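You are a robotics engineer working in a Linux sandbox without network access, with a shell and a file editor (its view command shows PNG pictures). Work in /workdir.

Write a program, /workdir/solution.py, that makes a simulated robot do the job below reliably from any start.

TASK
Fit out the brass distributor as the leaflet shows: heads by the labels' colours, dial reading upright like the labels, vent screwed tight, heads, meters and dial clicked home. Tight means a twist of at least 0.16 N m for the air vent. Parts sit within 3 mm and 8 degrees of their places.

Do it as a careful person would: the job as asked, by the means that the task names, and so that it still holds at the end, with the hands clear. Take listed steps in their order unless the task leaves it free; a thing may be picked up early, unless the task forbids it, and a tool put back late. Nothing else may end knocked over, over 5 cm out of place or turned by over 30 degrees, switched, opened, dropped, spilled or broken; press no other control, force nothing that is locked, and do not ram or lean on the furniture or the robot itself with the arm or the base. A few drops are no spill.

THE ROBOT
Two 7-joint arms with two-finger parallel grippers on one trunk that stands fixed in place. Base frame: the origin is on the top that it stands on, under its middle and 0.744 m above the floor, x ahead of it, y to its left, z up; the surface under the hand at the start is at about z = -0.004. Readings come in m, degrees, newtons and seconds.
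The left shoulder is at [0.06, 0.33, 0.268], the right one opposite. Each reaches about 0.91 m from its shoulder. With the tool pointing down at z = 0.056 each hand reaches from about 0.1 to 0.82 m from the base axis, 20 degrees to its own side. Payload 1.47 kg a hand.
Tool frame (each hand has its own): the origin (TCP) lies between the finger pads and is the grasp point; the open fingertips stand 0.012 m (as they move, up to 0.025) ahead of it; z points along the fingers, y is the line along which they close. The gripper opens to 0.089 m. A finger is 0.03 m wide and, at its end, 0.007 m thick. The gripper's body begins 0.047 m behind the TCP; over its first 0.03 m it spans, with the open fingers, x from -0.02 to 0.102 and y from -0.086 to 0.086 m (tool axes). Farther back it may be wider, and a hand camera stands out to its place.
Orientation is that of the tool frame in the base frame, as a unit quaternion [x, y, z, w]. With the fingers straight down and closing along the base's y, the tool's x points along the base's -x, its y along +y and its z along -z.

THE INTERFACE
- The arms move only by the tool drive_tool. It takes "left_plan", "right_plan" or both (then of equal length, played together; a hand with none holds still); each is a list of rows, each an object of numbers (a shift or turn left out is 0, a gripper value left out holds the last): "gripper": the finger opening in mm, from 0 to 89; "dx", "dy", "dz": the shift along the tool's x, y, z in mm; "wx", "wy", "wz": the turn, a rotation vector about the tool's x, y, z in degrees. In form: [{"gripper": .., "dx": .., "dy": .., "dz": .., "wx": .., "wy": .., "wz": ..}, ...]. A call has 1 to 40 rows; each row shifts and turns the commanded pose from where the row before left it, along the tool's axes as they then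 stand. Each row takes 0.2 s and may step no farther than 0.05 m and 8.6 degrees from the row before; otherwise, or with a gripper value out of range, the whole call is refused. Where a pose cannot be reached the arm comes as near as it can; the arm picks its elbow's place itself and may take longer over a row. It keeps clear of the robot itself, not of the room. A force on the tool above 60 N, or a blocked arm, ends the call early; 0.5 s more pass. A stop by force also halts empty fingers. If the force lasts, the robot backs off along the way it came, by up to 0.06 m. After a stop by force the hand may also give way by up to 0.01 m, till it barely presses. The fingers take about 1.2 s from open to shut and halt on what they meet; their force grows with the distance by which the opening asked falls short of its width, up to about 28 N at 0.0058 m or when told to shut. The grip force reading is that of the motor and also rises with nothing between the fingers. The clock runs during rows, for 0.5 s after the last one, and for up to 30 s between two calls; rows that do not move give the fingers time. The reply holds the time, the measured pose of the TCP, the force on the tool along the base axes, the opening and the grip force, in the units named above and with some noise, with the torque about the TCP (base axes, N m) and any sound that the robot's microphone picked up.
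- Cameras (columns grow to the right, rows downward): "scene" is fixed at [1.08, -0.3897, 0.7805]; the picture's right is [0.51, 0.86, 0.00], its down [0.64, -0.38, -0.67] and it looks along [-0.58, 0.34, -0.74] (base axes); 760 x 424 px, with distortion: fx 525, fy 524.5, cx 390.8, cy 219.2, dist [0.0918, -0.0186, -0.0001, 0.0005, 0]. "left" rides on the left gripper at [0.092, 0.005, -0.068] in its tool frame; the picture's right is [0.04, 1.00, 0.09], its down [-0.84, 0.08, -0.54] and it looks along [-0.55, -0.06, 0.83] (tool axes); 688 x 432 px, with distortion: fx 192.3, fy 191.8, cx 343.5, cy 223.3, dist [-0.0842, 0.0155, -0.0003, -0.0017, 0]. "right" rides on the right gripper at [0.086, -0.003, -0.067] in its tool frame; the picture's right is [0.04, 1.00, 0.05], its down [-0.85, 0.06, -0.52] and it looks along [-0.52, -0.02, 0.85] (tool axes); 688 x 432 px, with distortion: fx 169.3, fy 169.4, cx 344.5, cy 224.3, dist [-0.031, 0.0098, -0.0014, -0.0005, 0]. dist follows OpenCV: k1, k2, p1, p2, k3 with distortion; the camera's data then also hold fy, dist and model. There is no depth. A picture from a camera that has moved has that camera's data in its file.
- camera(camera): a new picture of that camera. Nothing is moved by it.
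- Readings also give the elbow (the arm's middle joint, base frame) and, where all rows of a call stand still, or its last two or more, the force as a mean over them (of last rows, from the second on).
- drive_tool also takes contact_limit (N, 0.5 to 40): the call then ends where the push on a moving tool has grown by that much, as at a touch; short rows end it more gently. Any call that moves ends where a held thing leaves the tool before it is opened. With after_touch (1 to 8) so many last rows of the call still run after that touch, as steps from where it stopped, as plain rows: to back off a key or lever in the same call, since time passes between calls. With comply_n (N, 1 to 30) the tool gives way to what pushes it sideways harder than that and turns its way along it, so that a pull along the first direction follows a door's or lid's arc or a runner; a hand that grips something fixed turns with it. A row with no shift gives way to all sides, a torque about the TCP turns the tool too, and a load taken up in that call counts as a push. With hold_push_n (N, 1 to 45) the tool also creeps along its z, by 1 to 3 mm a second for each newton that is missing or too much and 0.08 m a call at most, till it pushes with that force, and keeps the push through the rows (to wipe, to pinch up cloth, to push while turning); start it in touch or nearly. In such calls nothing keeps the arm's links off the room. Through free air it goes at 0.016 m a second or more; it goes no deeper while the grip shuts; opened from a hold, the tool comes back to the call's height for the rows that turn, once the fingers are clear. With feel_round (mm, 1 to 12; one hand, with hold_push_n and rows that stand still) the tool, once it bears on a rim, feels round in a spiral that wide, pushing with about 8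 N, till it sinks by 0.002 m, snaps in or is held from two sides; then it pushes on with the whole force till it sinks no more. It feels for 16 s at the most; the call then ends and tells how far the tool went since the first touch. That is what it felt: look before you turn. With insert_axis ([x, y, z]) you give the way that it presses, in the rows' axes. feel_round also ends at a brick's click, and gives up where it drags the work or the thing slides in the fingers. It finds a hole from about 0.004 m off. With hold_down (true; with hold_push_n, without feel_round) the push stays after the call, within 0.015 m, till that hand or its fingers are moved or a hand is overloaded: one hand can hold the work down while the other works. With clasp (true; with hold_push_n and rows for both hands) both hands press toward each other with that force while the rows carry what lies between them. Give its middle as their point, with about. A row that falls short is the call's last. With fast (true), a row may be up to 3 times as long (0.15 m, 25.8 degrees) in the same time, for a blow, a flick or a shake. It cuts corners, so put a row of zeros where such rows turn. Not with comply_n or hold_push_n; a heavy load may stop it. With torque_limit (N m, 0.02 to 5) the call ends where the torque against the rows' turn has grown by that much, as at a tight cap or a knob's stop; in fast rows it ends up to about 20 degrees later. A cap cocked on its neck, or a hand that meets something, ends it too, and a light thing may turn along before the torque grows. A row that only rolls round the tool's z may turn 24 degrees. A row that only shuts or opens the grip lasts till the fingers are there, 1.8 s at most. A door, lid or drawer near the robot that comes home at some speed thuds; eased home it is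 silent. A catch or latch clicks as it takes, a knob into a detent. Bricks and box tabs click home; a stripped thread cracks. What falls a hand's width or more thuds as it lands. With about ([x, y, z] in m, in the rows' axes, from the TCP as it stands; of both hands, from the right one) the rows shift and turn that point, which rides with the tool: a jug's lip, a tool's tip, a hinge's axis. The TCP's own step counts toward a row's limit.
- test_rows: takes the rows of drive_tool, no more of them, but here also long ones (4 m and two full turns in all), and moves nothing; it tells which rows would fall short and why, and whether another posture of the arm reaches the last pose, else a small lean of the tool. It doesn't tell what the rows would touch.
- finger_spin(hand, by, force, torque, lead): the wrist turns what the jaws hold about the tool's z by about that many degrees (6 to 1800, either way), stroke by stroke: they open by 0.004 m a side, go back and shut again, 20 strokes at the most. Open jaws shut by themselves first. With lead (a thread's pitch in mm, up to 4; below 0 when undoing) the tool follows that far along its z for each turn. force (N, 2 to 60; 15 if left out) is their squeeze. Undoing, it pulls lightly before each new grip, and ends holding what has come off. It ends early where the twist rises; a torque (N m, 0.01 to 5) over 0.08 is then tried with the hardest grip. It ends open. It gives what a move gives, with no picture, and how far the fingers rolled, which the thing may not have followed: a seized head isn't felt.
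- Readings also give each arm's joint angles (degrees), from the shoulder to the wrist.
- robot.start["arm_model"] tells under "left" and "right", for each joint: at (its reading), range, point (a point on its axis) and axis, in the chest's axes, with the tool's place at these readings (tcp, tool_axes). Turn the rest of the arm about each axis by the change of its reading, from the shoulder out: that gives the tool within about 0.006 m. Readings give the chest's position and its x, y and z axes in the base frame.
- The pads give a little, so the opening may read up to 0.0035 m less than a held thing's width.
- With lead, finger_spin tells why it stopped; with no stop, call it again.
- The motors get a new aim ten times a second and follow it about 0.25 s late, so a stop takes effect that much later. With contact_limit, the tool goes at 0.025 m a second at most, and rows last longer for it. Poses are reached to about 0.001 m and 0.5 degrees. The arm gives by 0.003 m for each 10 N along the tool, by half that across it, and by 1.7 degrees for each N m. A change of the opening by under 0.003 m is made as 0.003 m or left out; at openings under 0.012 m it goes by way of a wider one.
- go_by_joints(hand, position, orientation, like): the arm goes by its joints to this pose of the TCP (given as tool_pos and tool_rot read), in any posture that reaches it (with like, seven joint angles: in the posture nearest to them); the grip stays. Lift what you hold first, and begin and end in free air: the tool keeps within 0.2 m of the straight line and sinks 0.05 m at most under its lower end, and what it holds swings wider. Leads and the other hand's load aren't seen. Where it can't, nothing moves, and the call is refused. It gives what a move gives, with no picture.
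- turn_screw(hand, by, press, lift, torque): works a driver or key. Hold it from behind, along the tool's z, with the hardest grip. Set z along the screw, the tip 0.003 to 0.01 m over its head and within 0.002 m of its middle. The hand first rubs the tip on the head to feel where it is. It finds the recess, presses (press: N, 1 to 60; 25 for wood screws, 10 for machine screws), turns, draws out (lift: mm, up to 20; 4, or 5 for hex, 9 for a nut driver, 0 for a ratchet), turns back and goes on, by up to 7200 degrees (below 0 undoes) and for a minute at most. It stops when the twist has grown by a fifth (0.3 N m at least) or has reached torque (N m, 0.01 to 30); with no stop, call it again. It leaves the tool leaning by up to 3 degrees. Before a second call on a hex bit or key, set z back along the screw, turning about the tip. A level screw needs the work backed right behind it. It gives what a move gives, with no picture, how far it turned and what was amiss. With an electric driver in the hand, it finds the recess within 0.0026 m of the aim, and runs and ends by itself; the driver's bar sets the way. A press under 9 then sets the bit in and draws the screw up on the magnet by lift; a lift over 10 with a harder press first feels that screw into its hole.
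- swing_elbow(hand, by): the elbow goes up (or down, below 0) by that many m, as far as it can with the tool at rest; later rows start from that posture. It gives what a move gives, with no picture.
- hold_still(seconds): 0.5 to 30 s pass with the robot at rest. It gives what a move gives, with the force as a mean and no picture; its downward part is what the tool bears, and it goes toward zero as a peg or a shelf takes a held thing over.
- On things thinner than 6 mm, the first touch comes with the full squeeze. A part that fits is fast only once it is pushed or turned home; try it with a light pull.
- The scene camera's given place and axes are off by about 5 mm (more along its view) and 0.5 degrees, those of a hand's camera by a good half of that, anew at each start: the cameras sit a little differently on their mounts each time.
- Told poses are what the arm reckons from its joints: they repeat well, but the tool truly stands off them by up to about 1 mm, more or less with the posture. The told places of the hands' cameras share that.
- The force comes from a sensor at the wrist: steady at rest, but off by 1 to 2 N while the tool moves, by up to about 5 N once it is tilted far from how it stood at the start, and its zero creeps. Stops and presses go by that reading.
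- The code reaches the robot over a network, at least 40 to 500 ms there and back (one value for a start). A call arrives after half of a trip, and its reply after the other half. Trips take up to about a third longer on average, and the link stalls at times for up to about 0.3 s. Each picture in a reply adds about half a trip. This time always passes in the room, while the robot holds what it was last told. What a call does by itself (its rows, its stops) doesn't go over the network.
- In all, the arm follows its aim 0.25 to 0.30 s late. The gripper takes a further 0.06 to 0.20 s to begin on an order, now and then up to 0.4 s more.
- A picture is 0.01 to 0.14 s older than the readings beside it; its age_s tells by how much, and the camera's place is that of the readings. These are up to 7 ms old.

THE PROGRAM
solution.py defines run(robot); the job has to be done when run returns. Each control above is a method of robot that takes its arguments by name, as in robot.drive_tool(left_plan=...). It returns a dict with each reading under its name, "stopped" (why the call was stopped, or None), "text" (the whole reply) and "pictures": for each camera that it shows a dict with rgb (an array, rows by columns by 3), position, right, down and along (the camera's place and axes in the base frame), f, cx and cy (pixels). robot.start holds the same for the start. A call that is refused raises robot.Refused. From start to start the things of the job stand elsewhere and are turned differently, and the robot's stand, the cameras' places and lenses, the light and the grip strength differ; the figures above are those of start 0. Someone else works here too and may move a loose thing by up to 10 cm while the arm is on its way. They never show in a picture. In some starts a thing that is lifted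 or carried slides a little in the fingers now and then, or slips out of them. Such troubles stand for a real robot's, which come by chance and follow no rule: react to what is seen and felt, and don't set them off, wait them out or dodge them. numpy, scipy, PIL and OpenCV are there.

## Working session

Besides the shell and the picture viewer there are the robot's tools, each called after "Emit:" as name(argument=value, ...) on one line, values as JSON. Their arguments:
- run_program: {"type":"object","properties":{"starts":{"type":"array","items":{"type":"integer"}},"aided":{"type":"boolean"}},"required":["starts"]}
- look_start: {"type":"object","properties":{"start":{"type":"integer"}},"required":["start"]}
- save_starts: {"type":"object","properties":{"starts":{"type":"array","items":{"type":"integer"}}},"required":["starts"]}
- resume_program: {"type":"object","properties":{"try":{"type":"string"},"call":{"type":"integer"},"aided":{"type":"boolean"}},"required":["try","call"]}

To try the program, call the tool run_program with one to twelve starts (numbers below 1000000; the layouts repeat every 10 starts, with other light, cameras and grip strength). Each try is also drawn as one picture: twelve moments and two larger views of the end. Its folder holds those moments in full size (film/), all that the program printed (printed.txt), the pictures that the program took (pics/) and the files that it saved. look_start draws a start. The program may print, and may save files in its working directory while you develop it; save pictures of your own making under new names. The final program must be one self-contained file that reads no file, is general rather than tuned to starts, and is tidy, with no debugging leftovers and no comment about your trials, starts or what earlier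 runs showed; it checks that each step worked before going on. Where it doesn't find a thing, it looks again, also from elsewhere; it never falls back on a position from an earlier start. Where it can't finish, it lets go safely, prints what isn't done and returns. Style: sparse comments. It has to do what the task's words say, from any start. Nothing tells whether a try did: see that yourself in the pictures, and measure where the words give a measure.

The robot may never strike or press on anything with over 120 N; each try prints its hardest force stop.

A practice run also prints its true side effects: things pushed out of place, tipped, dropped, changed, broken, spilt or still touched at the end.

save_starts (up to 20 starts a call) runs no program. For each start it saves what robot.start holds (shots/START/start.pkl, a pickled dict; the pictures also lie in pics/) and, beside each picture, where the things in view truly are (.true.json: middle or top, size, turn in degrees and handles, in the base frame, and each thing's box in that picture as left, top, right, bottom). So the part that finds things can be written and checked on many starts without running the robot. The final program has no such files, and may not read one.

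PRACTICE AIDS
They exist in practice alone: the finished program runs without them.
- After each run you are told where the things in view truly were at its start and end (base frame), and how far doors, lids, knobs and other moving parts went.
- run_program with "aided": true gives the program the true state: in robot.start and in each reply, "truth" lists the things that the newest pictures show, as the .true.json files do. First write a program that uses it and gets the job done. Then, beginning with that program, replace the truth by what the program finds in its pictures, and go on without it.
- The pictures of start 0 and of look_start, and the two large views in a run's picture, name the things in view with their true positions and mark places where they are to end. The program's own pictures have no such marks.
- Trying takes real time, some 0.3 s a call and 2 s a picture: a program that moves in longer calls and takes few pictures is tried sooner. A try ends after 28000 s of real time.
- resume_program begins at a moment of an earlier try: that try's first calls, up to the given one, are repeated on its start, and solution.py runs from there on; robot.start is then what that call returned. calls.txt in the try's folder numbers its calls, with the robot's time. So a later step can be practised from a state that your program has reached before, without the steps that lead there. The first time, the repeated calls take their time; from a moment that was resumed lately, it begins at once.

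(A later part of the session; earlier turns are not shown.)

Emit:
run_program(starts=[1,5,6,33,38,42,44,47], aided=true)

```text
start 1: the program ran to its end; ended at 197 s after 98 calls; force stops 0; side effects: none; picture: runs/012_start1/film.png
truly, at the start (base frame, m): brass distributor middle [0.505, 0.083, 0.04], turned 88.0 degrees; valve insert middle [0.502, -0.228, 0.025], turned 15.0 degrees; valve insert middle [0.567, -0.204, 0.025], turned 126.0 degrees; valve insert middle [0.635, -0.183, 0.016], turned 3.0 degrees; red valve head middle [0.606, 0.303, 0.025], turned -134.0 degrees; flow meter middle [0.462, -0.095, 0.017], turned -27.0 degrees; green valve head middle [0.69, 0.394, 0.022], turned 22.0 degrees; flow meter middle [0.404, -0.133, 0.017], turned -179.0 degrees; blue valve head middle [0.494, 0.576, 0.016], turned 126.0 degrees; flow meter middle [0.452, -0.266, 0.017], turned 131.0 degrees; air vent middle [0.424, 0.279, 0.022], turned 33.0 degrees; temperature dial middle [0.46, 0.43, 0.023], turned 74.0 degrees; distributor parts board middle [0.503, 0.079, 0.013], turned 88.0 degrees; distributor leaflet middle [0.196, 0.017, 0.13], turned 89.0 degrees
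truly, at the end (base frame, m): brass distributor middle [0.505, 0.083, 0.04], turned 88.0 degrees; valve insert middle [0.502, -0.228, 0.025], turned 15.0 degrees; valve insert middle [0.567, -0.204, 0.025], turned 126.0 degrees; valve insert middle [0.635, -0.183, 0.016], turned 3.0 degrees; red valve head middle [0.606, 0.303, 0.025], turned -134.0 degrees; flow meter middle [0.462, -0.095, 0.017], turned -27.0 degrees; green valve head middle [0.69, 0.394, 0.022], turned 22.0 degrees; flow meter middle [0.404, -0.133, 0.017], turned -179.0 degrees; blue valve head middle [0.494, 0.576, 0.016], turned 126.0 degrees; flow meter middle [0.452, -0.266, 0.017], turned 131.0 degrees; air vent middle [0.514, 0.348, 0.033], turned 49.0 degrees; temperature dial middle [0.46, 0.43, 0.023], turned 74.0 degrees; distributor parts board middle [0.503, 0.079, 0.013], turned 88.0 degrees
[98 197] air vent: the camera can't be brought there
[98 197] air vent: the camera can't be brought there
[98 197] air vent: the camera can't be brought there
[98 197] air vent: the camera can't be brought there
[98 197] air vent: the camera can't be brought there
[98 197] air vent: the arm finds no free way
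[98 197] air vent: the arm finds no free way
[98 197] air vent: the arm finds no free way
[98 197] air vent: the arm finds no free way
[98 197] air vent: the arm finds no free way
[98 197] air vent: the arm finds no free way
[98 197] air vent: the arm finds no free way
[98 197] air vent: the arm finds no free way
[98 197] air vent: the arm finds no free way
[98 197] air vent: the arm finds no free way
[98 197] air vent: the arm finds no free way
[98 197] air vent: the arm finds no free way
[98 197] air vent: the arm finds no free way
[98 197] air vent: the arm finds no free way
[98 197] air vent: the arm finds no free way
[98 197] air vent: the arm finds no free way
[98 197] air vent: the arm finds no free way
[98 197] withdrawing: the arm finds no free way
[98 197] withdrawing: the arm finds no free way
[98 197] withdrawing: the arm finds no free way
[98 197] withdrawing: the arm finds no free way
[98 197] Not done: air vent, flow meter, flow meter, flow meter, valve insert, valve insert, valve insert, red valve head, green valve head, blue valve head, temperature dial, hands clear

start 5: the program ran to its end; ended at 11 s after 12 calls; force stops 0; side effects: none; picture: runs/012_start5/film.png
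truly, at the start (base frame, m): brass distributor middle [0.517, -0.116, 0.031], turned 176.0 degrees; valve insert middle [0.661, -0.314, 0.017], turned -156.0 degrees; valve insert middle [0.589, -0.413, 0.017], turned 61.0 degrees; valve insert middle [0.665, -0.482, 0.008], turned 59.0 degrees; red valve head middle [0.505, 0.081, 0.017], turned -74.0 degrees; flow meter middle [0.493, -0.266, 0.008], turned 92.0 degrees; green valve head middle [0.527, 0.212, 0.017], turned 22.0 degrees; flow meter middle [0.456, -0.312, 0.008], turned 49.0 degrees; blue valve head middle [0.633, 0.24, 0.013], turned -13.0 degrees; flow meter middle [0.547, -0.454, 0.008], turned -64.0 degrees; air vent middle [0.408, 0.103, 0.014], turned 54.0 degrees; temperature dial middle [0.378, 0.221, 0.015], turned -38.0 degrees; distributor leaflet middle [0.222, -0.162, 0.123], turned 103.0 degrees; distributor parts board middle [0.516, -0.096, 0.005], turned 100.0 degrees
truly, at the end (base frame, m): brass distributor middle [0.517, -0.116, 0.031], turned 176.0 degrees; valve insert middle [0.661, -0.314, 0.017], turned -156.0 degrees; valve insert middle [0.589, -0.413, 0.017], turned 61.0 degrees; valve insert middle [0.665, -0.482, 0.008], turned 59.0 degrees; red valve head middle [0.505, 0.081, 0.017], turned -74.0 degrees; flow meter middle [0.493, -0.266, 0.008], turned 92.0 degrees; green valve head middle [0.527, 0.212, 0.017], turned 22.0 degrees; flow meter middle [0.456, -0.312, 0.008], turned 49.0 degrees; blue valve head middle [0.633, 0.24, 0.013], turned -13.0 degrees; flow meter middle [0.547, -0.454, 0.008], turned -64.0 degrees; air vent middle [0.408, 0.103, 0.014], turned 54.0 degrees; temperature dial middle [0.378, 0.221, 0.015], turned -38.0 degrees; distributor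 leaflet middle [0.222, -0.162, 0.123], turned 103.0 degrees; distributor parts board middle [0.516, -0.096, 0.005], turned 100.0 degrees
[3 0] survey: the arm finds no free way
[6 0] survey: the arm finds no free way
[9 0] survey: the arm finds no free way
[12 0] survey: the arm finds no free way
[12 0] withdrawing: the arm finds no free way
[12 0] withdrawing: the arm finds no free way
[12 0] withdrawing: the arm finds no free way
[12 0] withdrawing: the arm finds no free way
[12 0] Not done: red valve head, green valve head, blue valve head, flow meter, air vent, temperature dial, valve insert, hands clear

start 6: the program ran to its end; ended at 1428 s after 785 calls; force stops 0; side effects: none; picture: runs/012_start6/film.png
truly, at the start (base frame, m): brass distributor middle [0.487, 0.04, 0.032], turned -167.0 degrees; valve insert middle [0.597, -0.312, 0.002], turned -28.0 degrees; valve insert middle [0.591, -0.226, 0.019], turned -100.0 degrees; valve insert middle [0.633, -0.206, 0.019], turned 90.0 degrees; red valve head middle [0.523, 0.2, 0.019], turned 66.0 degrees; flow meter middle [0.466, -0.101, 0.032], turned 89.0 degrees; green valve head middle [0.543, 0.295, 0.019], turned -35.0 degrees; flow meter middle [0.455, -0.134, 0.011], turned -28.0 degrees; blue valve head middle [0.586, 0.418, 0.024], turned 89.0 degrees; flow meter middle [0.429, -0.204, 0.011], turned -75.0 degrees; air vent middle [0.425, 0.201, 0.016], turned -54.0 degrees; temperature dial middle [0.47, 0.288, 0.017], turned -128.0 degrees; distributor parts board middle [0.522, 0.087, 0.007], turned 89.0 degrees; distributor leaflet middle [0.184, -0.015, 0.125], turned 91.0 degrees
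truly, at the end (base frame, m): brass distributor middle [0.494, 0.03, 0.032], turned -175.0 degrees; red valve head middle [0.585, 0.07, 0.068], turned 8.0 degrees; flow meter middle [0.592, -0.01, 0.075], turned 94.0 degrees; green valve head middle [0.524, 0.065, 0.067], turned 39.0 degrees; flow meter middle [0.469, -0.021, 0.074], turned -30.0 degrees; blue valve head middle [0.462, 0.059, 0.066], turned 64.0 degrees; flow meter middle [0.531, -0.016, 0.074], turned 180.0 degrees; air vent middle [0.403, -0.027, 0.067], turned 45.0 degrees; temperature dial middle [0.396, 0.053, 0.06], turned -176.0 degrees
[163 410] flow meter: the arm finds no free way
[169 416] flow meter: the arm finds no free way
[175 425] flow meter: the arm finds no free way
[181 432] flow meter: the arm finds no free way
[187 449] flow meter: the arm finds no free way
[357 743] valve insert: the valve insert is no longer where it was
[363 750] valve insert: the valve insert is no longer where it was
[424 841] valve insert: the arm finds no free way
[430 848] valve insert: the arm finds no free way
[436 855] valve insert: the arm finds no free way
[442 869] valve insert: the arm finds no free way
[448 885] valve insert: the arm finds no free way
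[454 903] valve insert: the arm finds no free way
[460 921] valve insert: the arm finds no free way
[528 1058] valve insert: the arm finds no free way
[534 1065] valve insert: the arm finds no free way
[540 1075] valve insert: the arm finds no free way
[785 1428] The distributor is fitted out.

start 33: the program ran to its end; ended at 2270 s after 1311 calls; force stops 0; side effects: hm head2 on the floor; picture: runs/012_start33/film.png
truly, at the start (base frame, m): brass distributor middle [0.503, -0.034, 0.033], turned -171.0 degrees; valve insert middle [0.607, -0.25, 0.0], turned -94.0 degrees; valve insert middle [0.422, -0.331, 0.018], turned 70.0 degrees; valve insert middle [0.425, -0.404, 0.009], turned -180.0 degrees; red valve head middle [0.646, 0.177, 0.018], turned 154.0 degrees; flow meter middle [0.44, -0.177, 0.009], turned -33.0 degrees; green valve head middle [0.58, 0.229, 0.018], turned 39.0 degrees; flow meter middle [0.387, -0.186, 0.009], turned -50.0 degrees; blue valve head middle [0.746, 0.262, 0.009], turned -63.0 degrees; flow meter middle [0.38, -0.268, 0.009], turned -133.0 degrees; air vent middle [0.488, 0.173, 0.015], turned 23.0 degrees; temperature dial middle [0.513, 0.351, 0.016], turned 82.0 degrees; distributor leaflet middle [0.195, 0.045, 0.123], turned 84.0 degrees; distributor parts board middle [0.501, 0.001, 0.006], turned 81.0 degrees
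truly, at the end (base frame, m): brass distributor middle [0.503, -0.034, 0.033], turned -171.0 degrees; valve insert middle [0.468, -0.007, 0.063], turned 88.0 degrees; red valve head middle [0.595, 0.013, 0.07], turned -147.0 degrees; flow meter middle [0.482, -0.089, 0.077], turned 102.0 degrees; green valve head middle [0.532, 0.004, 0.069], turned -139.0 degrees; flow meter middle [0.608, -0.069, 0.076], turned 53.0 degrees; flow meter middle [0.545, -0.079, 0.076], turned -34.0 degrees; air vent middle [0.413, -0.1, 0.071], turned -61.0 degrees; temperature dial middle [0.513, 0.351, 0.016], turned 82.0 degrees
[152 374] flow meter: the arm stopped short: stopped (right hand): the held thing left the tool; the commanded pose is now the measured one
[161 385] flow meter: the flow meter is no longer where it was
[605 1128] blue valve head: the arm stopped short: stopped (left hand): the held thing left the tool; the commanded pose is now the measured one
[614 1140] blue valve head: the blue valve head is no longer where it was
[655 1202] blue valve head: none is to be seen
[698 1267] blue valve head: none is to be seen
[748 1350] blue valve head: the blue valve head is no longer where it was
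[796 1430] blue valve head: the blue valve head is no longer where it was
[835 1483] blue valve head: none is to be seen
[877 1555] blue valve head: none is to be seen
[919 1629] blue valve head: the camera can't be brought there
[919 1629] blue valve head: the camera can't be brought there
[919 1629] blue valve head: the camera can't be brought there
[919 1629] blue valve head: the camera can't be brought there
[919 1629] blue valve head: the camera can't be brought there
[919 1629] blue valve head: the camera can't be brought there
[919 1629] blue valve head: the camera can't be brought there
[961 1702] blue valve head: none is to be seen
[1003 1770] blue valve head: none is to be seen
[1053 1851] blue valve head: the blue valve head is no longer where it was
[1102 1932] blue valve head: the blue valve head is no longer where it was
[1141 1991] blue valve head: none is to be seen
[1183 2060] blue valve head: none is to be seen
[1225 2129] blue valve head: none is to be seen
[1267 2197] blue valve head: none is to be seen
[1308 2258] blue valve head: none is to be seen
[1311 2270] Not done: blue valve head, temperature dial

start 38: the program ran to its end; ended at 1477 s after 716 calls; force stops 0; side effects: hm head0 is still touched; loop manifold leaflet is still touched; picture: runs/012_start38/film.png
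truly, at the start (base frame, m): brass distributor middle [0.456, 0.094, 0.034], turned 175.0 degrees; valve insert middle [0.572, -0.157, 0.019], turned 167.0 degrees; valve insert middle [0.67, -0.203, 0.002], turned -75.0 degrees; valve insert middle [0.577, -0.044, 0.019], turned -170.0 degrees; red valve head middle [0.544, 0.279, 0.011], turned -152.0 degrees; flow meter middle [0.428, -0.065, 0.011], turned 84.0 degrees; green valve head middle [0.438, 0.372, 0.025], turned 104.0 degrees; flow meter middle [0.422, -0.113, 0.011], turned 23.0 degrees; blue valve head middle [0.486, 0.427, 0.019], turned 111.0 degrees; flow meter middle [0.501, -0.22, 0.011], turned -7.0 degrees; air vent middle [0.331, 0.298, 0.016], turned -26.0 degrees; temperature dial middle [0.287, 0.375, 0.014], turned 85.0 degrees; distributor parts board middle [0.447, 0.102, 0.008], turned 104.0 degrees; distributor leaflet middle [0.196, 0.013, 0.126], turned 103.0 degrees
truly, at the end (base frame, m): brass distributor middle [0.457, 0.094, 0.034], turned 175.0 degrees; valve insert middle [0.553, 0.118, 0.063], turned 81.0 degrees; valve insert middle [0.431, 0.127, 0.063], turned 36.0 degrees; valve insert middle [0.491, 0.122, 0.063], turned -174.0 degrees; red valve head middle [0.502, 0.244, 0.574], turned -7.0 degrees; flow meter middle [0.485, 0.042, 0.076], turned -30.0 degrees; green valve head middle [0.438, 0.372, 0.025], turned 104.0 degrees; flow meter middle [0.424, 0.048, 0.076], turned -10.0 degrees; blue valve head middle [0.486, 0.427, 0.019], turned 111.0 degrees; flow meter middle [0.546, 0.037, 0.076], turned -51.0 degrees; air vent middle [0.358, 0.053, 0.07], turned -124.0 degrees; temperature dial middle [0.287, 0.375, 0.014], turned 85.0 degrees
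[33 59] survey: the camera can't be brought there
[104 219] air vent: the hand stopped on its way up: stopped in row 5 (left hand): the held thing left the tool; the commanded pose is now the measured one
[113 232] air vent: the air vent is no longer where it was
[154 312] air vent: the arm finds no free way
[455 1001] valve insert: the valve insert has slipped
[464 1012] valve insert: the valve insert is no longer where it was
[623 1304] red valve head: the arm finds no free way
[629 1318] red valve head: the arm finds no free way
[656 1374] red valve head: the arm finds no free way
[670 1399] red valve head: the arm finds no free way
[672 1403] red valve head: the arm finds no free way
[674 1406] red valve head: the arm finds no free way
[676 1410] red valve head: the arm finds no free way
[678 1413] red valve head: the arm finds no free way
[680 1417] red valve head: the arm finds no free way
[682 1420] red valve head: the arm finds no free way
[684 1424] red valve head: the arm finds no free way
[686 1427] red valve head: the arm finds no free way
[688 1431] red valve head: the arm finds no free way
[690 1434] red valve head: the arm finds no free way
[692 1437] red valve head: the arm finds no free way
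[694 1441] red valve head: the arm finds no free way
[696 1444] red valve head: the arm finds no free way
[698 1448] red valve head: the arm finds no free way
[700 1451] red valve head: the arm finds no free way
[702 1455] red valve head: the arm finds no free way
[704 1458] red valve head: the arm finds no free way
[706 1461] red valve head: the arm finds no free way
[708 1464] red valve head: the arm finds no free way
[710 1468] withdrawing: the arm finds no free way
[712 1471] withdrawing: the arm finds no free way
[714 1474] withdrawing: the arm finds no free way
[716 1477] withdrawing: the arm finds no free way
[716 1477] Not done: red valve head, green valve head, blue valve head, temperature dial, hands clear

start 42: the simulator could not run this start; take another

start 44: the program ran to its end; ended at 1117 s after 658 calls; force stops 0; side effects: none; picture: runs/012_start44/film.png
truly, at the start (base frame, m): brass distributor middle [0.497, 0.021, 0.041], turned 118.0 degrees; valve insert middle [0.337, -0.351, 0.026], turned 145.0 degrees; valve insert middle [0.369, -0.196, 0.026], turned -2.0 degrees; valve insert middle [0.373, -0.327, 0.026], turned -133.0 degrees; red valve head middle [0.674, 0.088, 0.026], turned 58.0 degrees; flow meter middle [0.288, -0.15, 0.018], turned -13.0 degrees; green valve head middle [0.709, 0.143, 0.026], turned -93.0 degrees; flow meter middle [0.268, -0.219, 0.018], turned -133.0 degrees; blue valve head middle [0.837, 0.193, 0.017], turned -91.0 degrees; flow meter middle [0.209, -0.224, 0.018], turned 11.0 degrees; air vent middle [0.567, 0.203, 0.034], turned 52.0 degrees; temperature dial middle [0.664, 0.295, 0.024], turned 138.0 degrees; distributor leaflet middle [0.256, 0.254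, 0.131], turned 57.0 degrees; distributor parts board middle [0.479, -0.006, 0.014], turned 52.0 degrees
truly, at the end (base frame, m): brass distributor middle [0.498, 0.021, 0.041], turned 118.0 degrees; red valve head middle [0.573, -0.051, 0.078], turned -47.0 degrees; flow meter middle [0.438, 0.024, 0.086], turned 106.0 degrees; green valve head middle [0.543, 0.006, 0.078], turned -80.0 degrees; flow meter middle [0.499, -0.09, 0.086], turned -74.0 degrees; blue valve head middle [0.513, 0.063, 0.078], turned -136.0 degrees; flow meter middle [0.468, -0.033, 0.086], turned 108.0 degrees; air vent middle [0.405, 0.085, 0.08], turned -149.0 degrees; temperature dial middle [0.48, 0.125, 0.072], turned 117.0 degrees; distributor leaflet middle [0.256, 0.254, 0.131], turned 57.0 degrees
[658 1117] The distributor is fitted out.

start 47: the program ran to its end; ended at 1251 s after 677 calls; force stops 0; side effects: none; picture: runs/012_start47/film.png
truly, at the start (base frame, m): brass distributor middle [0.473, 0.046, 0.033], turned -179.0 degrees; valve insert middle [0.67, -0.287, 0.02], turned -36.0 degrees; valve insert middle [0.624, -0.235, 0.02], turned -135.0 degrees; valve insert middle [0.632, -0.149, 0.02], turned 176.0 degrees; red valve head middle [0.536, 0.228, 0.02], turned 75.0 degrees; flow meter middle [0.431, -0.123, 0.011], turned 10.0 degrees; green valve head middle [0.493, 0.33, 0.02], turned -172.0 degrees; flow meter middle [0.454, -0.213, 0.011], turned 11.0 degrees; blue valve head middle [0.514, 0.428, 0.02], turned -59.0 degrees; flow meter middle [0.477, -0.277, 0.011], turned 42.0 degrees; air vent middle [0.383, 0.26, 0.016], turned 33.0 degrees; temperature dial middle [0.369, 0.334, 0.018], turned 175.0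 degrees; distributor parts board middle [0.498, 0.071, 0.007], turned 99.0 degrees; distributor leaflet middle [0.17, -0.027, 0.125], turned 105.0 degrees
truly, at the end (base frame, m): brass distributor middle [0.473, 0.046, 0.033], turned -179.0 degrees; red valve head middle [0.571, 0.08, 0.071], turned 117.0 degrees; flow meter middle [0.507, -0.005, 0.078], turned 132.0 degrees; green valve head middle [0.506, 0.079, 0.07], turned 60.0 degrees; flow meter middle [0.572, -0.004, 0.079], turned -89.0 degrees; blue valve head middle [0.442, 0.078, 0.069], turned 33.0 degrees; flow meter middle [0.443, -0.006, 0.077], turned -85.0 degrees; air vent middle [0.373, -0.007, 0.07], turned -100.0 degrees; temperature dial middle [0.372, 0.077, 0.063], turned -176.0 degrees
[677 1250] The distributor is fitted out.
```

```bash
cd /workdir && ls && ls src exp && wc -l src/*.py && ls runs 2>/dev/null | tail -30
```

```text
__pycache__
exp
lg.sh
log.sh
mk.sh
mont.py
par.sh
pics
runs
shots
solution.py
src
start0
v
exp:
base.py
cal0.pkl
dbg.py
e1.py
e2.py
e3.py
e4.py
e5.py
geo.py
geo2.py
geo3.py
geo4.py
lib.py
m2.py
meas.py
paint.pkl
res.py
scan.py
scan2.py
scan3.py
show.py
src_010
sub.py
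t1.py
t10.py
t11.py
t12.py
t13.py
t14.py
t15.py
t16.py
t17.py
t18.py
t2.py
t3.py
t4.py
t5.py
t6.py
t7.py
t8.py
t9.py
trace.py
x1.py

src:
a_basics.py
b_shapes.py
c_things.py
d_gripper.py
e_vision.py
f_parts.py
g_room.py
h_arm.py
i_plan.py
j_hand.py
k_job.py
   68 src/a_basics.py
  165 src/b_shapes.py
   61 src/c_things.py
   39 src/d_gripper.py
  304 src/e_vision.py
  166 src/f_parts.py
  104 src/g_room.py
  256 src/h_arm.py
  205 src/i_plan.py
  240 src/j_hand.py
  312 src/k_job.py
 1920 total
007_start21
007_start22
007_start23
007_start25
007_start26
007_start27
007_start28
007_start29
007_start8
008_start9
009_start0
009_start5
010_start0
010_start1
010_start22
010_start23
010_start4
010_start5
010_start6
010_start7
010_start8
010_start9
011_start8
012_start1
012_start33
012_start38
012_start44
012_start47
012_start5
012_start6
```

```bash
cd /workdir && cat src/h_arm.py
```

```text
# ---------------------------------------------------------------- the arms

def facing(yaw, pitch=0.0):
    """The tool pointing down, its camera side toward yaw and raised by pitch."""
    return turn(UP, yaw) @ np.diag([1.0, -1, -1]) @ turn(EY, pitch)


def leaning(reply):
    """With how many newtons an arm's links leant on something during a call."""
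    return max(map(int, re.findall(r"leant on something, up to (\d+)", reply["text"])), default=0)


class Chain:
    """Kinematics of one arm, for many postures at once."""
    EASY = np.radians([0, 20, 0, 90, 0, 70, 0])
    STRAIN = np.array([0, 0, 1, 0, 0.25, 0, 0])
    SHOULDER_HOUSING = ((0, 75, 24), (75, 56, 63), (130, 35, 62))

    def __init__(self, model, chest, chest_axes):
        self.at = np.radians(model["at"])
        low, high = np.radians(model["range"]).T
        self.low = np.maximum(low + 0.06, np.radians([-130, -80, -100, 15, -150, -70, -166]))
        self.high = np.minimum(high - 0.06, np.radians([130, 105, 100, 178, 150, 145, 166]))
        self.points = np.vstack([model["point"], model["tcp"]]) @ chest_axes + chest
        self.axes = unit(model["axis"]) @ chest_axes
        self.tool = rotation(rotvec((np.array(model["tool_axes"]) @ chest_axes).T))
        self.skews = np.array([np.cross(np.eye(3), axis) for axis in self.axes])
        self.shoulder = self.points[0]

    def forward(self, q):
        R, p = np.tile(np.eye(3), (len(q), 1, 1)), np.tile(self.shoulder, (len(q), 1))
        joints, axes = [], []
        for j, K in enumerate(self.skews):
            joints.append(p)
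            axes.append(R @ self.axes[j])
            angle = (q[:, j] - self.at[j])[:, None, None]
            R = R @ (np.eye(3) + np.sin(angle) * K + (1 - np.cos(angle)) * (K @ K))
            p = p + R @ (self.points[j + 1] - self.points[j])
        return p, R @ self.tool, np.stack(joints, 1), np.stack(axes, 1)

    def follow(self, q, ps, Rs, steps=8, ease=0.0):
        """Postures near q for these poses, and which of them reach theirs within the limits."""
        for step in range(steps + 1):
            p, R, joints, axes = self.forward(q)
            error = np.hstack([ps - p, 0.15 * np.cross(R, Rs, axis=-2).sum(-1)])
            if step == steps:
                reached = (norm(error) < 5e-4) & (np.sum(R * Rs, (1, 2)) > 2)
                return q, reached & (q[:, 6] > self.low[6]) & (q[:, 6] < self.high[6])
            Jt = np.concatenate([np.cross(axes, p[:, None] - joints), 0.3 * axes], 2)
            J = np.swapaxes(Jt, 1, 2)
            drift = ((self.EASY - q) * self.STRAIN * (ease if step < steps - 5 else 0))[..., None]
            dq = (drift + Jt @ np.linalg.solve(J @ Jt + 1e-4 * np.eye(6), error[..., None] - J @ drift))[..., 0]
            q = q + dq * np.minimum(1, 0.5 / (np.abs(dq).max(1, keepdims=True) + 1e-9))
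            q[:, :6] = np.clip(q[:, :6], self.low[:6], self.high[:6])
            q[:, 6] = (q[:, 6] + np.pi) % (2 * np.pi) - np.pi

    def solve(self, ps, Rs):
        """Postures with the elbow up."""
        q = np.tile(self.EASY, (len(ps), 1))
        out = ps - 0.25 * Rs[..., 2] - self.shoulder
        q[:, 0] = np.arctan2(out[:, 1], out[:, 0]) * self.axes[0, 2]
        _, R, _, axes = self.forward(q)
        rest = np.swapaxes(R, 1, 2) @ Rs
        roll = np.arctan2(rest[:, 1, 0] - rest[:, 0, 1], rest[:, 0, 0] + rest[:, 1, 1])
        q[:, 6] = roll * np.sum(axes[:, 6] * R[..., 2], 1)
        return self.follow(q, ps, Rs, 18, ease=0.5)

    def awkwardness(self, q):
        near_limit = np.maximum(0.3 - np.minimum(q - self.low, self.high - q), 0) / 0.3
        straight_wrist = np.maximum(0.35 - q[:, 5], 0).clip(0, 0.35) / 0.35
        return np.square(q) @ self.STRAIN + np.square(near_limit).sum(1) + 0.6 * straight_wrist

    def balls(self, q):
        """Middles and radii of balls that hold the arm's links."""
        _, _, joints, axes = self.forward(q)
        shoulder, upper, elbow, wrist, flange = (joints[:, j] for j in (0, 2, 3, 5, 6))
        forearm = axes[:, 4] * np.sum(axes[:, 4] * (elbow - wrist), 1)[:, None]
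        back = axes[:, 6] * np.sum(axes[:, 6] * (wrist - flange), 1)[:, None]
        middles = [(shoulder + upper) / 2, upper, elbow, *[wrist + forearm * t for t in (0.85, 0.68, 0.5, 0.34, 0.17, 0)],
                   flange + back, flange + 0.55 * back]
        radii = [70, 75, 95, 70, 60, 65, 80, 85, 85, 58, 55]
        for (along, aside, radius), side in itertools.product(self.SHOULDER_HOUSING, (-1, 1)):
            middles.append(shoulder + (unit(upper - shoulder) * along + axes[:, 1] * aside * side) * MM)
            radii.append(radius)
        return np.stack(middles, 1), np.array(radii) * MM


class Arm:
    PARKED = np.radians([20, -25, -57, 128, -20, 68, 30])

    def __init__(self, robot, name, room, readings):
        self.robot, self.name, self.room, self.readings = robot, name, room, readings
        self.chain = Chain(robot.start["arm_model"][name], np.array(readings["chest position"]), np.array(readings["chest axes"]))
        self.side = np.sign(self.chain.shoulder[1])
        self.mount = np.zeros(6)
        self.held, self.wood, self.heard = None, 240 * WOOD, ""
        self.visited, self.shunned = [], []
        self.column = Body(tube((0, 0), -270, 68, 80, 0), self.chain.shoulder, np.eye(3))
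        room.posts.append(self.column)

    def reading(self, what):
        return np.array(self.readings[f"{self.name}_{what}"], float)

    p = property(lambda self: self.reading("tool_pos"))
    R = property(lambda self: Rotation.from_quat(self.reading("tool_rot")).as_matrix())
    q = property(lambda self: np.radians(self.reading("joint angles")))
    gap = property(lambda self: float(np.clip(self.reading("finger_gap") / MM, 0, 89)))
    force = property(lambda self: self.reading("ft_force"))

    def call(self, control, **arguments):
        try:
            reply = getattr(self.robot, control)(**arguments)
        except self.robot.Refused as refusal:
            raise Trouble(f"{control} was refused: {refusal}") from None
        self.readings.update(reply)
        self.heard += str(reply.get("heard") or "")
        if leaning(reply):
            self.room.leaflet_margin = min(self.room.leaflet_margin + 0.003, 0.022)
        return reply

    def drive(self, rows, **options):
        return self.call("drive_tool", **{f"{self.name}_plan": rows}, **options)

    def rest(self, rows=2, **options):
        return self.drive([{"dx": 0.0}] * rows, **options)

    def grip(self, gap):
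        return self.drive([{"gripper": float(np.clip(gap, 0, 89))}, {"dx": 0.0}])

    def shift(self, by, R=None, step=0.02, rest=0, **options):
        """Shifts the tool along a straight line, turning it to R on the way."""
        frame = self.R
        spin = np.zeros(3) if R is None else rotvec(frame.T @ R)
        count = min(int(max(norm(by) / step, np.degrees(norm(spin)) / 6)) + 1, 40 - rest)
        rows = []
        for _ in range(count):
            values = (*(frame.T @ by / count / MM), *np.degrees(spin / count))
            rows.append(dict(zip(("dx", "dy", "dz", "wx", "wy", "wz"), map(float, values))))
            frame = frame @ rotation(spin / count)
        return self.drive(rows + [{"dx": 0.0}] * rest, **options)

    def align(self, p, R):
        for _ in range(2):
            if norm(p - self.p) < 1.5 * MM and norm(rotvec(self.R.T @ R)) < 0.01:
                break
            if self.shift(p - self.p, R, step=0.012, rest=1)["stopped"]:
                raise Trouble("the hand met something")

    def look(self):
        view = View(self.name, self.robot.camera(camera=self.name)["pictures"][self.name], self.mount)
        for points, _ in gripper_pieces(round(self.gap))[:-2]:
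            view.cover(points @ self.R.T + self.p, 3 if self.mount.any() else 9)
        view.wood = self.wood = self.room.wood_colour(view, self.wood)
        return view

    def link_room(self, q, far=0.02):
        middles, radii = self.chain.balls(q)
        return np.minimum((self.room.distance(middles, self.column, far=far + radii.max()) - radii).min(1), far)

    def postures(self, ps, Rs):
        """A posture for each pose and its cost, which is infinite where the arm can't stand so."""
        q, reached = self.chain.solve(ps, Rs)
        spare = self.link_room(q, 0.04)
        costs = self.chain.awkwardness(q) + 25 * (0.04 - spare)
        for p, R in self.shunned:
            costs += 1.2 * (norm(ps - p) < 0.06) * (np.sum(Rs * R, (1, 2)) > 2.85)
        return q, np.where(reached & (spare > 0), costs, np.inf)

    def effort(self, q, start=None):
        return norm((q - (self.q if start is None else start)) * (2, 2, 1, 1, 1, 1, 0.6))

    def route_room(self, route):
        """The least room along a route of postures, against what it should have at each place."""
        q = np.vstack([np.linspace(a, b, int(self.effort(a, b) / 0.06) + 3) for a, b in zip(route, route[1:])])
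        ps, Rs, _, _ = self.chain.forward(q)
        spare = np.minimum(self.link_room(q), self.room.gripper_room(ps, Rs, self.gap))
        if self.held:
            spare = np.minimum(spare, self.room.part_room(self.held, ps + Rs @ self.held.p, Rs @ self.held.axis))
        ends = [spare[k] - 0.002 + 0.02 * self.effort(q, q[k]) for k in (0, -1)]
        return (spare - np.minimum(np.minimum(*ends), 0.016)).min()

    def routes(self, goal):
        ends = np.array([self.q, goal])
        ps, Rs, _, _ = self.chain.forward(ends)
        yield list(ends)
        for lift in (0.03, 0.07, 0.12, 0.2, 0.3):
            tops = np.column_stack([ps[:, :2], np.maximum(ps[:, 2], ps[:, 2].min() + lift)])
            a, b = self.chain.follow(ends, tops, Rs)[0]
            a[6], b[6] = ends[:, 6]
            yield from ([ends[0], *between, goal] for between in ([a], [b], [a, b]))
            middle = np.where(np.isin(range(7), (0, 6)), ends.mean(0), np.radians([0, 10, 0, 105, 0, 90, 0]))
            if lift > 0.1:
                yield [ends[0], a, middle, b, goal]

    def travel(self, goal):
        """Goes to a posture by a route that keeps clear of everything known."""
        self.visited.append(self.chain.forward(goal[None])[:2])
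        route = next((route for route in self.routes(goal) if self.route_room(route) >= 0), None)
        if route is None:
            raise Trouble("the arm finds no free way")
        for a, b in zip(route, route[1:]):
            self.hop(a, b)
        if leaning(self.rest(1)) > 8:
            raise Trouble("the arm touches something")

    def hop(self, a, b, splits=2):
        ps, Rs, _, _ = self.chain.forward(np.linspace(a, b, 7))
        bends = ps[:, 2].min() < ps[[0, -1], 2].min() - 0.02 or norm(ps[3] - (ps[0] + ps[-1]) / 2) > 0.1
        if not (bends and splits):
            try:
                reply = self.call("go_by_joints", hand=self.name, position=ps[-1].tolist(), like=np.degrees(b).tolist(),
                                  orientation=Rotation.from_matrix(Rs[-1]).as_quat().tolist())
            except Trouble:
                if not splits:
                    raise
            else:
                if reply["stopped"] or norm(self.p - ps[-1]) > 0.015:
                    raise Trouble(f"the arm stopped short: {reply['stopped']}")
                return
        self.hop(a, (a + b) / 2, splits - 1)
        self.hop((a + b) / 2, b, splits - 1)

    def reach(self, q, p, R):
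        self.travel(self.chain.follow(q[None], p[None], R[None])[0][0])

    def park(self):
        if norm(self.p - self.chain.forward(self.PARKED[None])[0][0]) > 0.02:
            self.travel(self.PARKED)

    def viewpoints(self, target, distance, earlier=(), without=(), variety=0):
        """Postures from which the camera sees the target points anew, the best first."""
        middle = target.mean(0)
        aims = [(facing(yaw, pitch), unit((-0.3, aside, 1)) * distance * farther) for yaw in range(0, 360, 30)
                for pitch in (-20, 0, 20, 35) for aside in (-0.45, 0, 0.45) for farther in (1, 1.3)]
        Rs = np.array([R for R, _ in aims])
        rays = np.array([R @ ray for R, ray in aims])
        ps = middle - rays - Rs @ (0.089, 0, -0.068)
        q, cost = self.postures(ps, Rs)
        cost += 0.3 * self.effort(q) + 3 * norm(rays) / distance
        cost[(self.room.gripper_room(ps, Rs, self.gap) < 0.015) | (ps[:, 2] < self.room.table + 0.115)] = np.inf
        probes = target[:, None] - unit(rays)[:, None, None] * np.linspace(0.012, 0.12, 10)[:, None]
        cost += 4 * (self.room.distance(probes, *without, far=0) < 0).any(2).mean(1)
        for view in earlier:
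            apart = norm(unit(rays) - unit(middle - view.eye)) / 0.65
            turned = norm(Rs[..., 1] - view.axes[:, 0]) / 1.5
            cost += 2.5 * np.maximum(1 - apart, 0) + variety * np.maximum(1 - turned, 0)
        return [q[i] for i in np.argsort(cost) if np.isfinite(cost[i])]

    def look_from(self, postures):
        for q in postures[:6]:
            try:
                self.travel(q)
                return self.look()
            except Trouble:
                continue
        raise Trouble("the camera can't be brought there")
```

```bash
cd /workdir && cat src/a_basics.py src/c_things.py src/d_gripper.py src/g_room.py
```

```text
"""Fits out the brass distributor: vent, flow meters, valve inserts, valve heads, dial."""
import collections
import copy
import functools
import itertools
import re

import cv2
import numpy as np
from scipy.spatial.transform import Rotation

MM = 0.001
EX, EY, UP = np.eye(3)
HANDS = ("left", "right")
COLOURS = ("red", "green", "blue")


class Trouble(Exception):
    """A step did not work out; the caller looks again and tries anew."""


def norm(v):
    return np.sqrt(np.einsum("...i,...i->...", v, v))


def unit(v):
    v = np.asarray(v, float)
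    return v / (norm(v)[..., None] + 1e-12)


def rotation(vector):
    return Rotation.from_rotvec(vector).as_matrix()


def rotvec(matrix):
    return Rotation.from_matrix(matrix).as_rotvec()


def turn(axis, degrees):
    return rotation(unit(axis) * np.radians(degrees))


def angle_between(a, b):
    return np.degrees(np.arctan2(norm(np.cross(a, b)), np.dot(a, b)))


def swing(a, b):
    """The smallest rotation that takes direction a to direction b."""
    axis = np.cross(a, b)
    if norm(axis) < 1e-8:
        axis = np.cross(a, EX if abs(a[0]) < 0.9 else EY)
    return turn(axis, angle_between(a, b))


def heading(v):
    return np.degrees(np.arctan2(v[1], v[0]))


def wrap(degrees):
    return (degrees + 180) % 360 - 180


def ramp(x, zero, one):
    return np.clip((x - zero) / (one - zero), 0, 1)


def grid(xs, ys, zs=(0.0,)):
    return np.stack(np.meshgrid(xs, ys, zs, indexing="ij"), -1).reshape(-1, 3).astype(float)
# ---------------------------------------------------------------- the things of the job (in mm)

class Kind:
    """A sort of part.

    grips: stretches of its axis to hold it by, the best first; depth: how far it goes into or over its seat;
    rests: the tilts at which it stays on a flat top; badge: a paint that gives it away, and where on its axis.
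    """

    def __init__(self, name, profile, grips, seats, depth, rests, badge, count=1):
        self.name, self.shape, self.grips, self.count = name, Lathe(profile), grips, count
        self.seats, self.depth, self.rests, self.badge = seats, depth, rests, badge


COLUMNS, LAST_COLUMN, FRONT, BACK = (-93.7, -32.6, 28.5), 93.8, -31.3, 48.5
PLATE_TOP, BAR_TOP = 6.3, 42.8
VALVE_SEATS = [(x, FRONT, 61.3) for x in COLUMNS]
METER_SEATS = [(x, BACK, 57) for x in COLUMNS]
DIAL_SEAT, VENT_SEAT = (LAST_COLUMN, FRONT, 63.5), (LAST_COLUMN, BACK, 51)

VENT = Kind("air vent", [
    (0, 0, 0, None), (0, 5.6, 1, "brass"), (0, 11, 1, "brass"), (8.7, 11, 0, "brass"), (12.8, 15, 1, "brass"),
    (41, 15, 1, "brass"), (44.2, 12, 0, "brass"), (44.2, 3.5, 1, "black"), (51, 3.5, 0, "black"), (51, 0, 0)],
    grips=[(13, 41)], seats=[VENT_SEAT], depth=7.5, rests=(0, 90), badge=("brass", 26))
METER = Kind("flow meter", [
    (0, 0, 0, "black"), (0, 6, 0, "black"), (12.9, 6, 1, "orange"), (12.9, 10.35, 0, "orange"),
    (24, 10.35, 0, "orange"), (24, 7, 1, "white"), (54, 7, 0, "white"), (57, 4.7, 0, "white"), (57, 0, 0)],
    grips=[(25, 54), (13, 23.9), (0.5, 12)], seats=METER_SEATS, depth=11.8, rests=(0, 96), badge=("orange", 18.5), count=3)
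INSERT = Kind("valve insert", [
    (0, 0, 0, "steel"), (0, 7.1, 1, "steel"), (5, 7.1, 1, None), (6.6, 7.1, 1, "steel"), (18, 7.1, 0, None),
    (18, 9.85, 1, "steel"), (30, 9.85, 1, "steel"), (30, 2.2, 0, None), (36, 2.2, 0, None), (36, 0, 0)],
    grips=[(18.1, 29.9), (0.5, 17)], seats=VALVE_SEATS, depth=18.1, rests=(0, 82), badge=("busy", 18), count=3)
HEADS = {colour: Kind(colour + " valve head", [
    (0, 0, 0, None), (0, 12.8, 1, "white"), (0, 17.9, 0, "white"), (9.3, 17.9, 1, colour),
    (42.6, 17.9, 0, colour), (46, 15, 0, colour), (46, 0, 0)],
    grips=[(1, 42.5)], seats=VALVE_SEATS, depth=18.5, rests=(0, 90, 180), badge=(colour, 26)) for colour in COLOURS}
DIAL = Kind("temperature dial", [
    (0, 0, 0, None), (0, 4, 0, None), (20, 4, 0, None), (20, 19.5, 1, "steel"), (32, 19.5, 1, "white"), (32, 0, 0)],
    grips=[(20.1, 31.9), (1, 19)], seats=[DIAL_SEAT], depth=18.3, rests=(0, 90, 52, 180), badge=("busy", 26))
KINDS = (*HEADS.values(), METER, VENT, DIAL, INSERT)

DISTRIBUTOR = Union(
    Box((-136, 136), (-76, 76), (3, PLATE_TOP)),
    *[Box((-120.3, 120.3), (y - 18.1, y + 18.1), (17.7, BAR_TOP)) for y in (FRONT, BACK)],
    *[Box((-137, -120), (y - 10, y + 10), (20, 41), spacing=99) for y in (FRONT, BACK)],
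    *[Box((x - 22.3, x + 22.3), (-73.6, -54.8), (PLATE_TOP, PLATE_TOP)) for x in COLUMNS],
    *[tube(seat[:2], BAR_TOP, seat[2], 12.4, 7.85) for seat in VALVE_SEATS],
    *[tube(seat[:2], BAR_TOP, seat[2], 11, 7) for seat in METER_SEATS],
    tube(DIAL_SEAT[:2], BAR_TOP, DIAL_SEAT[2], 9, 4.8),
    tube(VENT_SEAT[:2], BAR_TOP, VENT_SEAT[2], 4.4, 0))

BOARD_HALF, BOARD_THICK = np.array([365.0, 120.0]), 8.5
HOLDERS = [*[((-311 + 61.5 * i, -51.7), 11, 12.6, 8.2) for i in range(3)],
           *[((-311 + 61.5 * i, 51), 13, 11.5, 7.5) for i in range(3)],
           ((290, 56), 20.5, 9.6, 5.3)]
BOARD = Union(Box((-365, 365), (-120, 120), (-BOARD_THICK, 0), spacing=14),
              *[tube(at, 0, height, outer, inner) for at, height, outer, inner in HOLDERS])

LEAFLET = Box((-210, 210), (0, 297), (-1, 0), spacing=14)
LEAFLET_STAND = Box((-212, 212), (-6, 300), (-60, 2))
LEAFLET_LEAN = turn(EX, 60)
# ---------------------------------------------------------------- the robot's own shape

def finger_reach(gap):
    """How far the fingertips stand ahead of the TCP at this opening, both in mm."""
    return np.sqrt(55 ** 2 - (gap / 2 - 9) ** 2) - 30


def prism(x_range, corners, spacing):
    """Points on the sides of a polygon in the tool's y and z, drawn out along its x."""
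    corners = np.array(corners, float)
    rim = np.vstack([np.linspace(a, b, int(norm(b - a) / spacing) + 1, endpoint=False)
                     for a, b in zip(corners, np.roll(corners, -1, 0))])
    xs = np.linspace(*x_range, int(np.ptp(x_range) / spacing) + 2)
    return np.vstack([np.column_stack([np.full(len(rim), x), rim]) for x in xs]) * MM


@functools.lru_cache(None)
def gripper_pieces(gap):
    """Convex pieces in the tool frame, each with the distance that it is to keep from things."""
    y, tip, wide = gap / 2, finger_reach(gap), 49 + 0.43 * gap
    finger = [
        (prism((-15.5, 15.5), [(y, tip), (y + 7, tip), (y + 7, tip - 39), (y, tip - 39)], 6.5), 0),
        (prism((-9, 9), [(y + 12, tip - 10), (y + 13, tip - 36)], 9.5), 0),
        (prism((-14, 14), [(y + 3, tip - 46), (y + 18, tip - 42), (y + 20, tip - 56), (16, -66)], 16), 1),
        (prism((-8, 8), [(y + 18, tip - 42), (y + 33, tip - 57), (wide, tip - 70), (wide, tip - 92)], 17), 3)]
    pieces = [(points * (1, side, 1), margin) for side in (-1, 1) for points, margin in finger]
    return pieces + [
        (prism((-25, 25), [(-48, -47), (48, -47), (52, -75), (-52, -75)], 18), 6),
        (prism((-57, -28), [(-18, -82), (18, -82), (18, -125), (-18, -125)], 30), 8),
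        (prism((73, 115), [(-23, -62), (23, -62), (23, -102), (-23, -102)], 22), 8)]


@functools.lru_cache(None)
def gripper_cloud(gap):
    pieces = gripper_pieces(gap)
    balls = np.array([(0, 20, -95, 42), (0, -20, -95, 42), (0, 0, -130, 52), (0, 0, -170, 52), (58, 0, -115, 32)]) * MM
    points = np.vstack([points for points, _ in pieces] + [balls[:, :3]])
    margins = np.concatenate([np.full(len(points), margin * MM) for points, margin in pieces] + [balls[:, 3]])
    return points, margins
# ---------------------------------------------------------------- what is known of the room

class Room:
    def __init__(self):
        self.distributor = self.board = self.leaflet = None
        self.parts, self.spots_tried = [], []
        self.distributor_lost, self.leaflet_margin = False, 0.008
        self.posts = [Body(tube((0, 0), 0, 900, 43, 0), (0, 0, 0), np.eye(3))]

    @property
    def table(self):
        return self.board.world((0, 0, -BOARD_THICK))[2]

    def loose(self, *kinds):
        return [part for part in self.parts if not part.fitted and part.kind in (kinds or KINDS)]

    def move_distributor(self, to):
        for part in self.parts:
            if part.fitted:
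                part.p, part.R = to.world(self.distributor.local(part.p)), to.R @ self.distributor.R.T @ part.R
        self.distributor = to

    def track_distributor(self, views, *others):
        """Follows the distributor where it has slid a little."""
        others, fits = [*self.parts, *others], []
        for spread in (0, 4, 12):
            twin = copy.copy(self.distributor)
            if spread:
                shake(twin, views, leeway(spread, 0, 0, spread / 4), (1 + spread / 3, 2, 1), others)
            fits.append((refine(twin, views, leeway(2, 0.02, 0.01, 0.7), (2, 1.5, 1, 1), others), twin))
        support, twin = max(fits, key=lambda fit: fit[0])
        self.distributor_lost = support < 0.5
        if self.distributor_lost:
            raise Trouble("the distributor is no longer where it was")
        self.move_distributor(twin)

    def sunk(self, part, seat):
        """How many mm the part has gone into or over this seat; None where it is not upright on it."""
        offset = self.distributor.local(part.p) - seat
        return -offset[2] if part.upright and norm(offset[:2]) < 4 and -part.kind.depth - 8 < offset[2] < 2 else None

    def ground(self, points):
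        """The height of what a thing would lie on at these places."""
        heights = self.table
        for body in (self.board, self.distributor):
            local = body.local(points)
            heights = np.maximum(heights, points[..., 2] + (body.shape.height(local) - local[..., 2]) * body.size * MM)
        return heights

    def sockets(self, kind):
        """Where the foot of such a part lies when it stands in a holder or on a seat."""
        stem = kind.shape.radius_at(1)
        feet = [self.board.world((*at, max(height - kind.depth, 1))) for at, height, _, bore in HOLDERS if stem < bore]
        return feet + [self.distributor.world(np.subtract(seat, UP * kind.depth)) for seat in kind.seats]

    def plainness(self, points):
        """The weight of what is seen at these places: the labels' lettering can pass for a part."""
        x, y, z = self.distributor.local(points).T
        return np.where((np.abs(x) < 145) & (np.abs(y) < 88) & (z < BAR_TOP), 0.75, 1.0)

    def wood_colour(self, view, otherwise):
        """The colour of the board in this picture, if it shows enough of it."""
        points = self.board.world(grid(np.linspace(-350, 350, 36), np.linspace(-105, 105, 11)))
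        colours = sample(view.rgb, view.project(points[self.seen(points, view, *self.parts)]))
        if len(colours) < 12:
            return otherwise
        return np.median(colours[colours.sum(1) >= np.median(colours.sum(1))], 0)

    def seen(self, points, view, *without):
        eye, local = self.leaflet.local(view.eye), self.leaflet.local(points)
        share = eye[2] / (eye[2] - local[:, 2] + 1e-9)
        crossing = eye + (local - eye) * share[:, None]
        shown = view.shows(points) & ~((0 < share) & (share < 1) & (LEAFLET.distance(crossing, 20) < 10))
        for body in self.solids(self.board, *without):
            shown[shown] = ~body.hides(points[shown], view.eye)
        return shown

    def solids(self, *without):
        return [body for body in (self.distributor, self.board, *self.parts) if body not in without]

    def distance(self, points, *without, far=0.03):
        stand = Body(LEAFLET_STAND, self.leaflet.p, self.leaflet.R)
        result = np.minimum(points[..., 2] - self.table, stand.distance(points, far + self.leaflet_margin) - self.leaflet_margin)
        for body in (*self.solids(*without), *(post for post in self.posts if post not in without)):
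            result = np.minimum(result, body.distance(points, far))
        return result

    def gripper_room(self, ps, Rs, gap, *without, far=0.02):
        """For each tool pose, how much room the gripper has to spare."""
        points, margins = gripper_cloud(round(gap))
        Rs, result = np.broadcast_to(Rs, (len(ps), 3, 3)), np.full(len(ps), far)
        for first, group in itertools.product(range(0, len(ps), 100), (margins < 0.02, margins >= 0.02)):
            some = slice(first, first + 100)
            placed = points[group] @ np.swapaxes(Rs[some], 1, 2) + ps[some, None]
            spare = self.distance(placed, *without, far=far + margins[group].max()) - margins[group]
            result[some] = np.minimum(result[some], spare.min(1))
        return result

    def part_room(self, part, feet, axes, far=0.02):
        """For each pose of the part, how far it stays from everything else."""
        heights = np.linspace(0, part.shape.length, 7)
        radii = part.shape.radius_at(heights) * part.size * MM
        placed = feet[:, None] + axes[:, None] * (heights * part.size * MM)[:, None]
        return np.minimum((self.distance(placed, part, far=far + radii.max()) - radii).min(1), far)
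```

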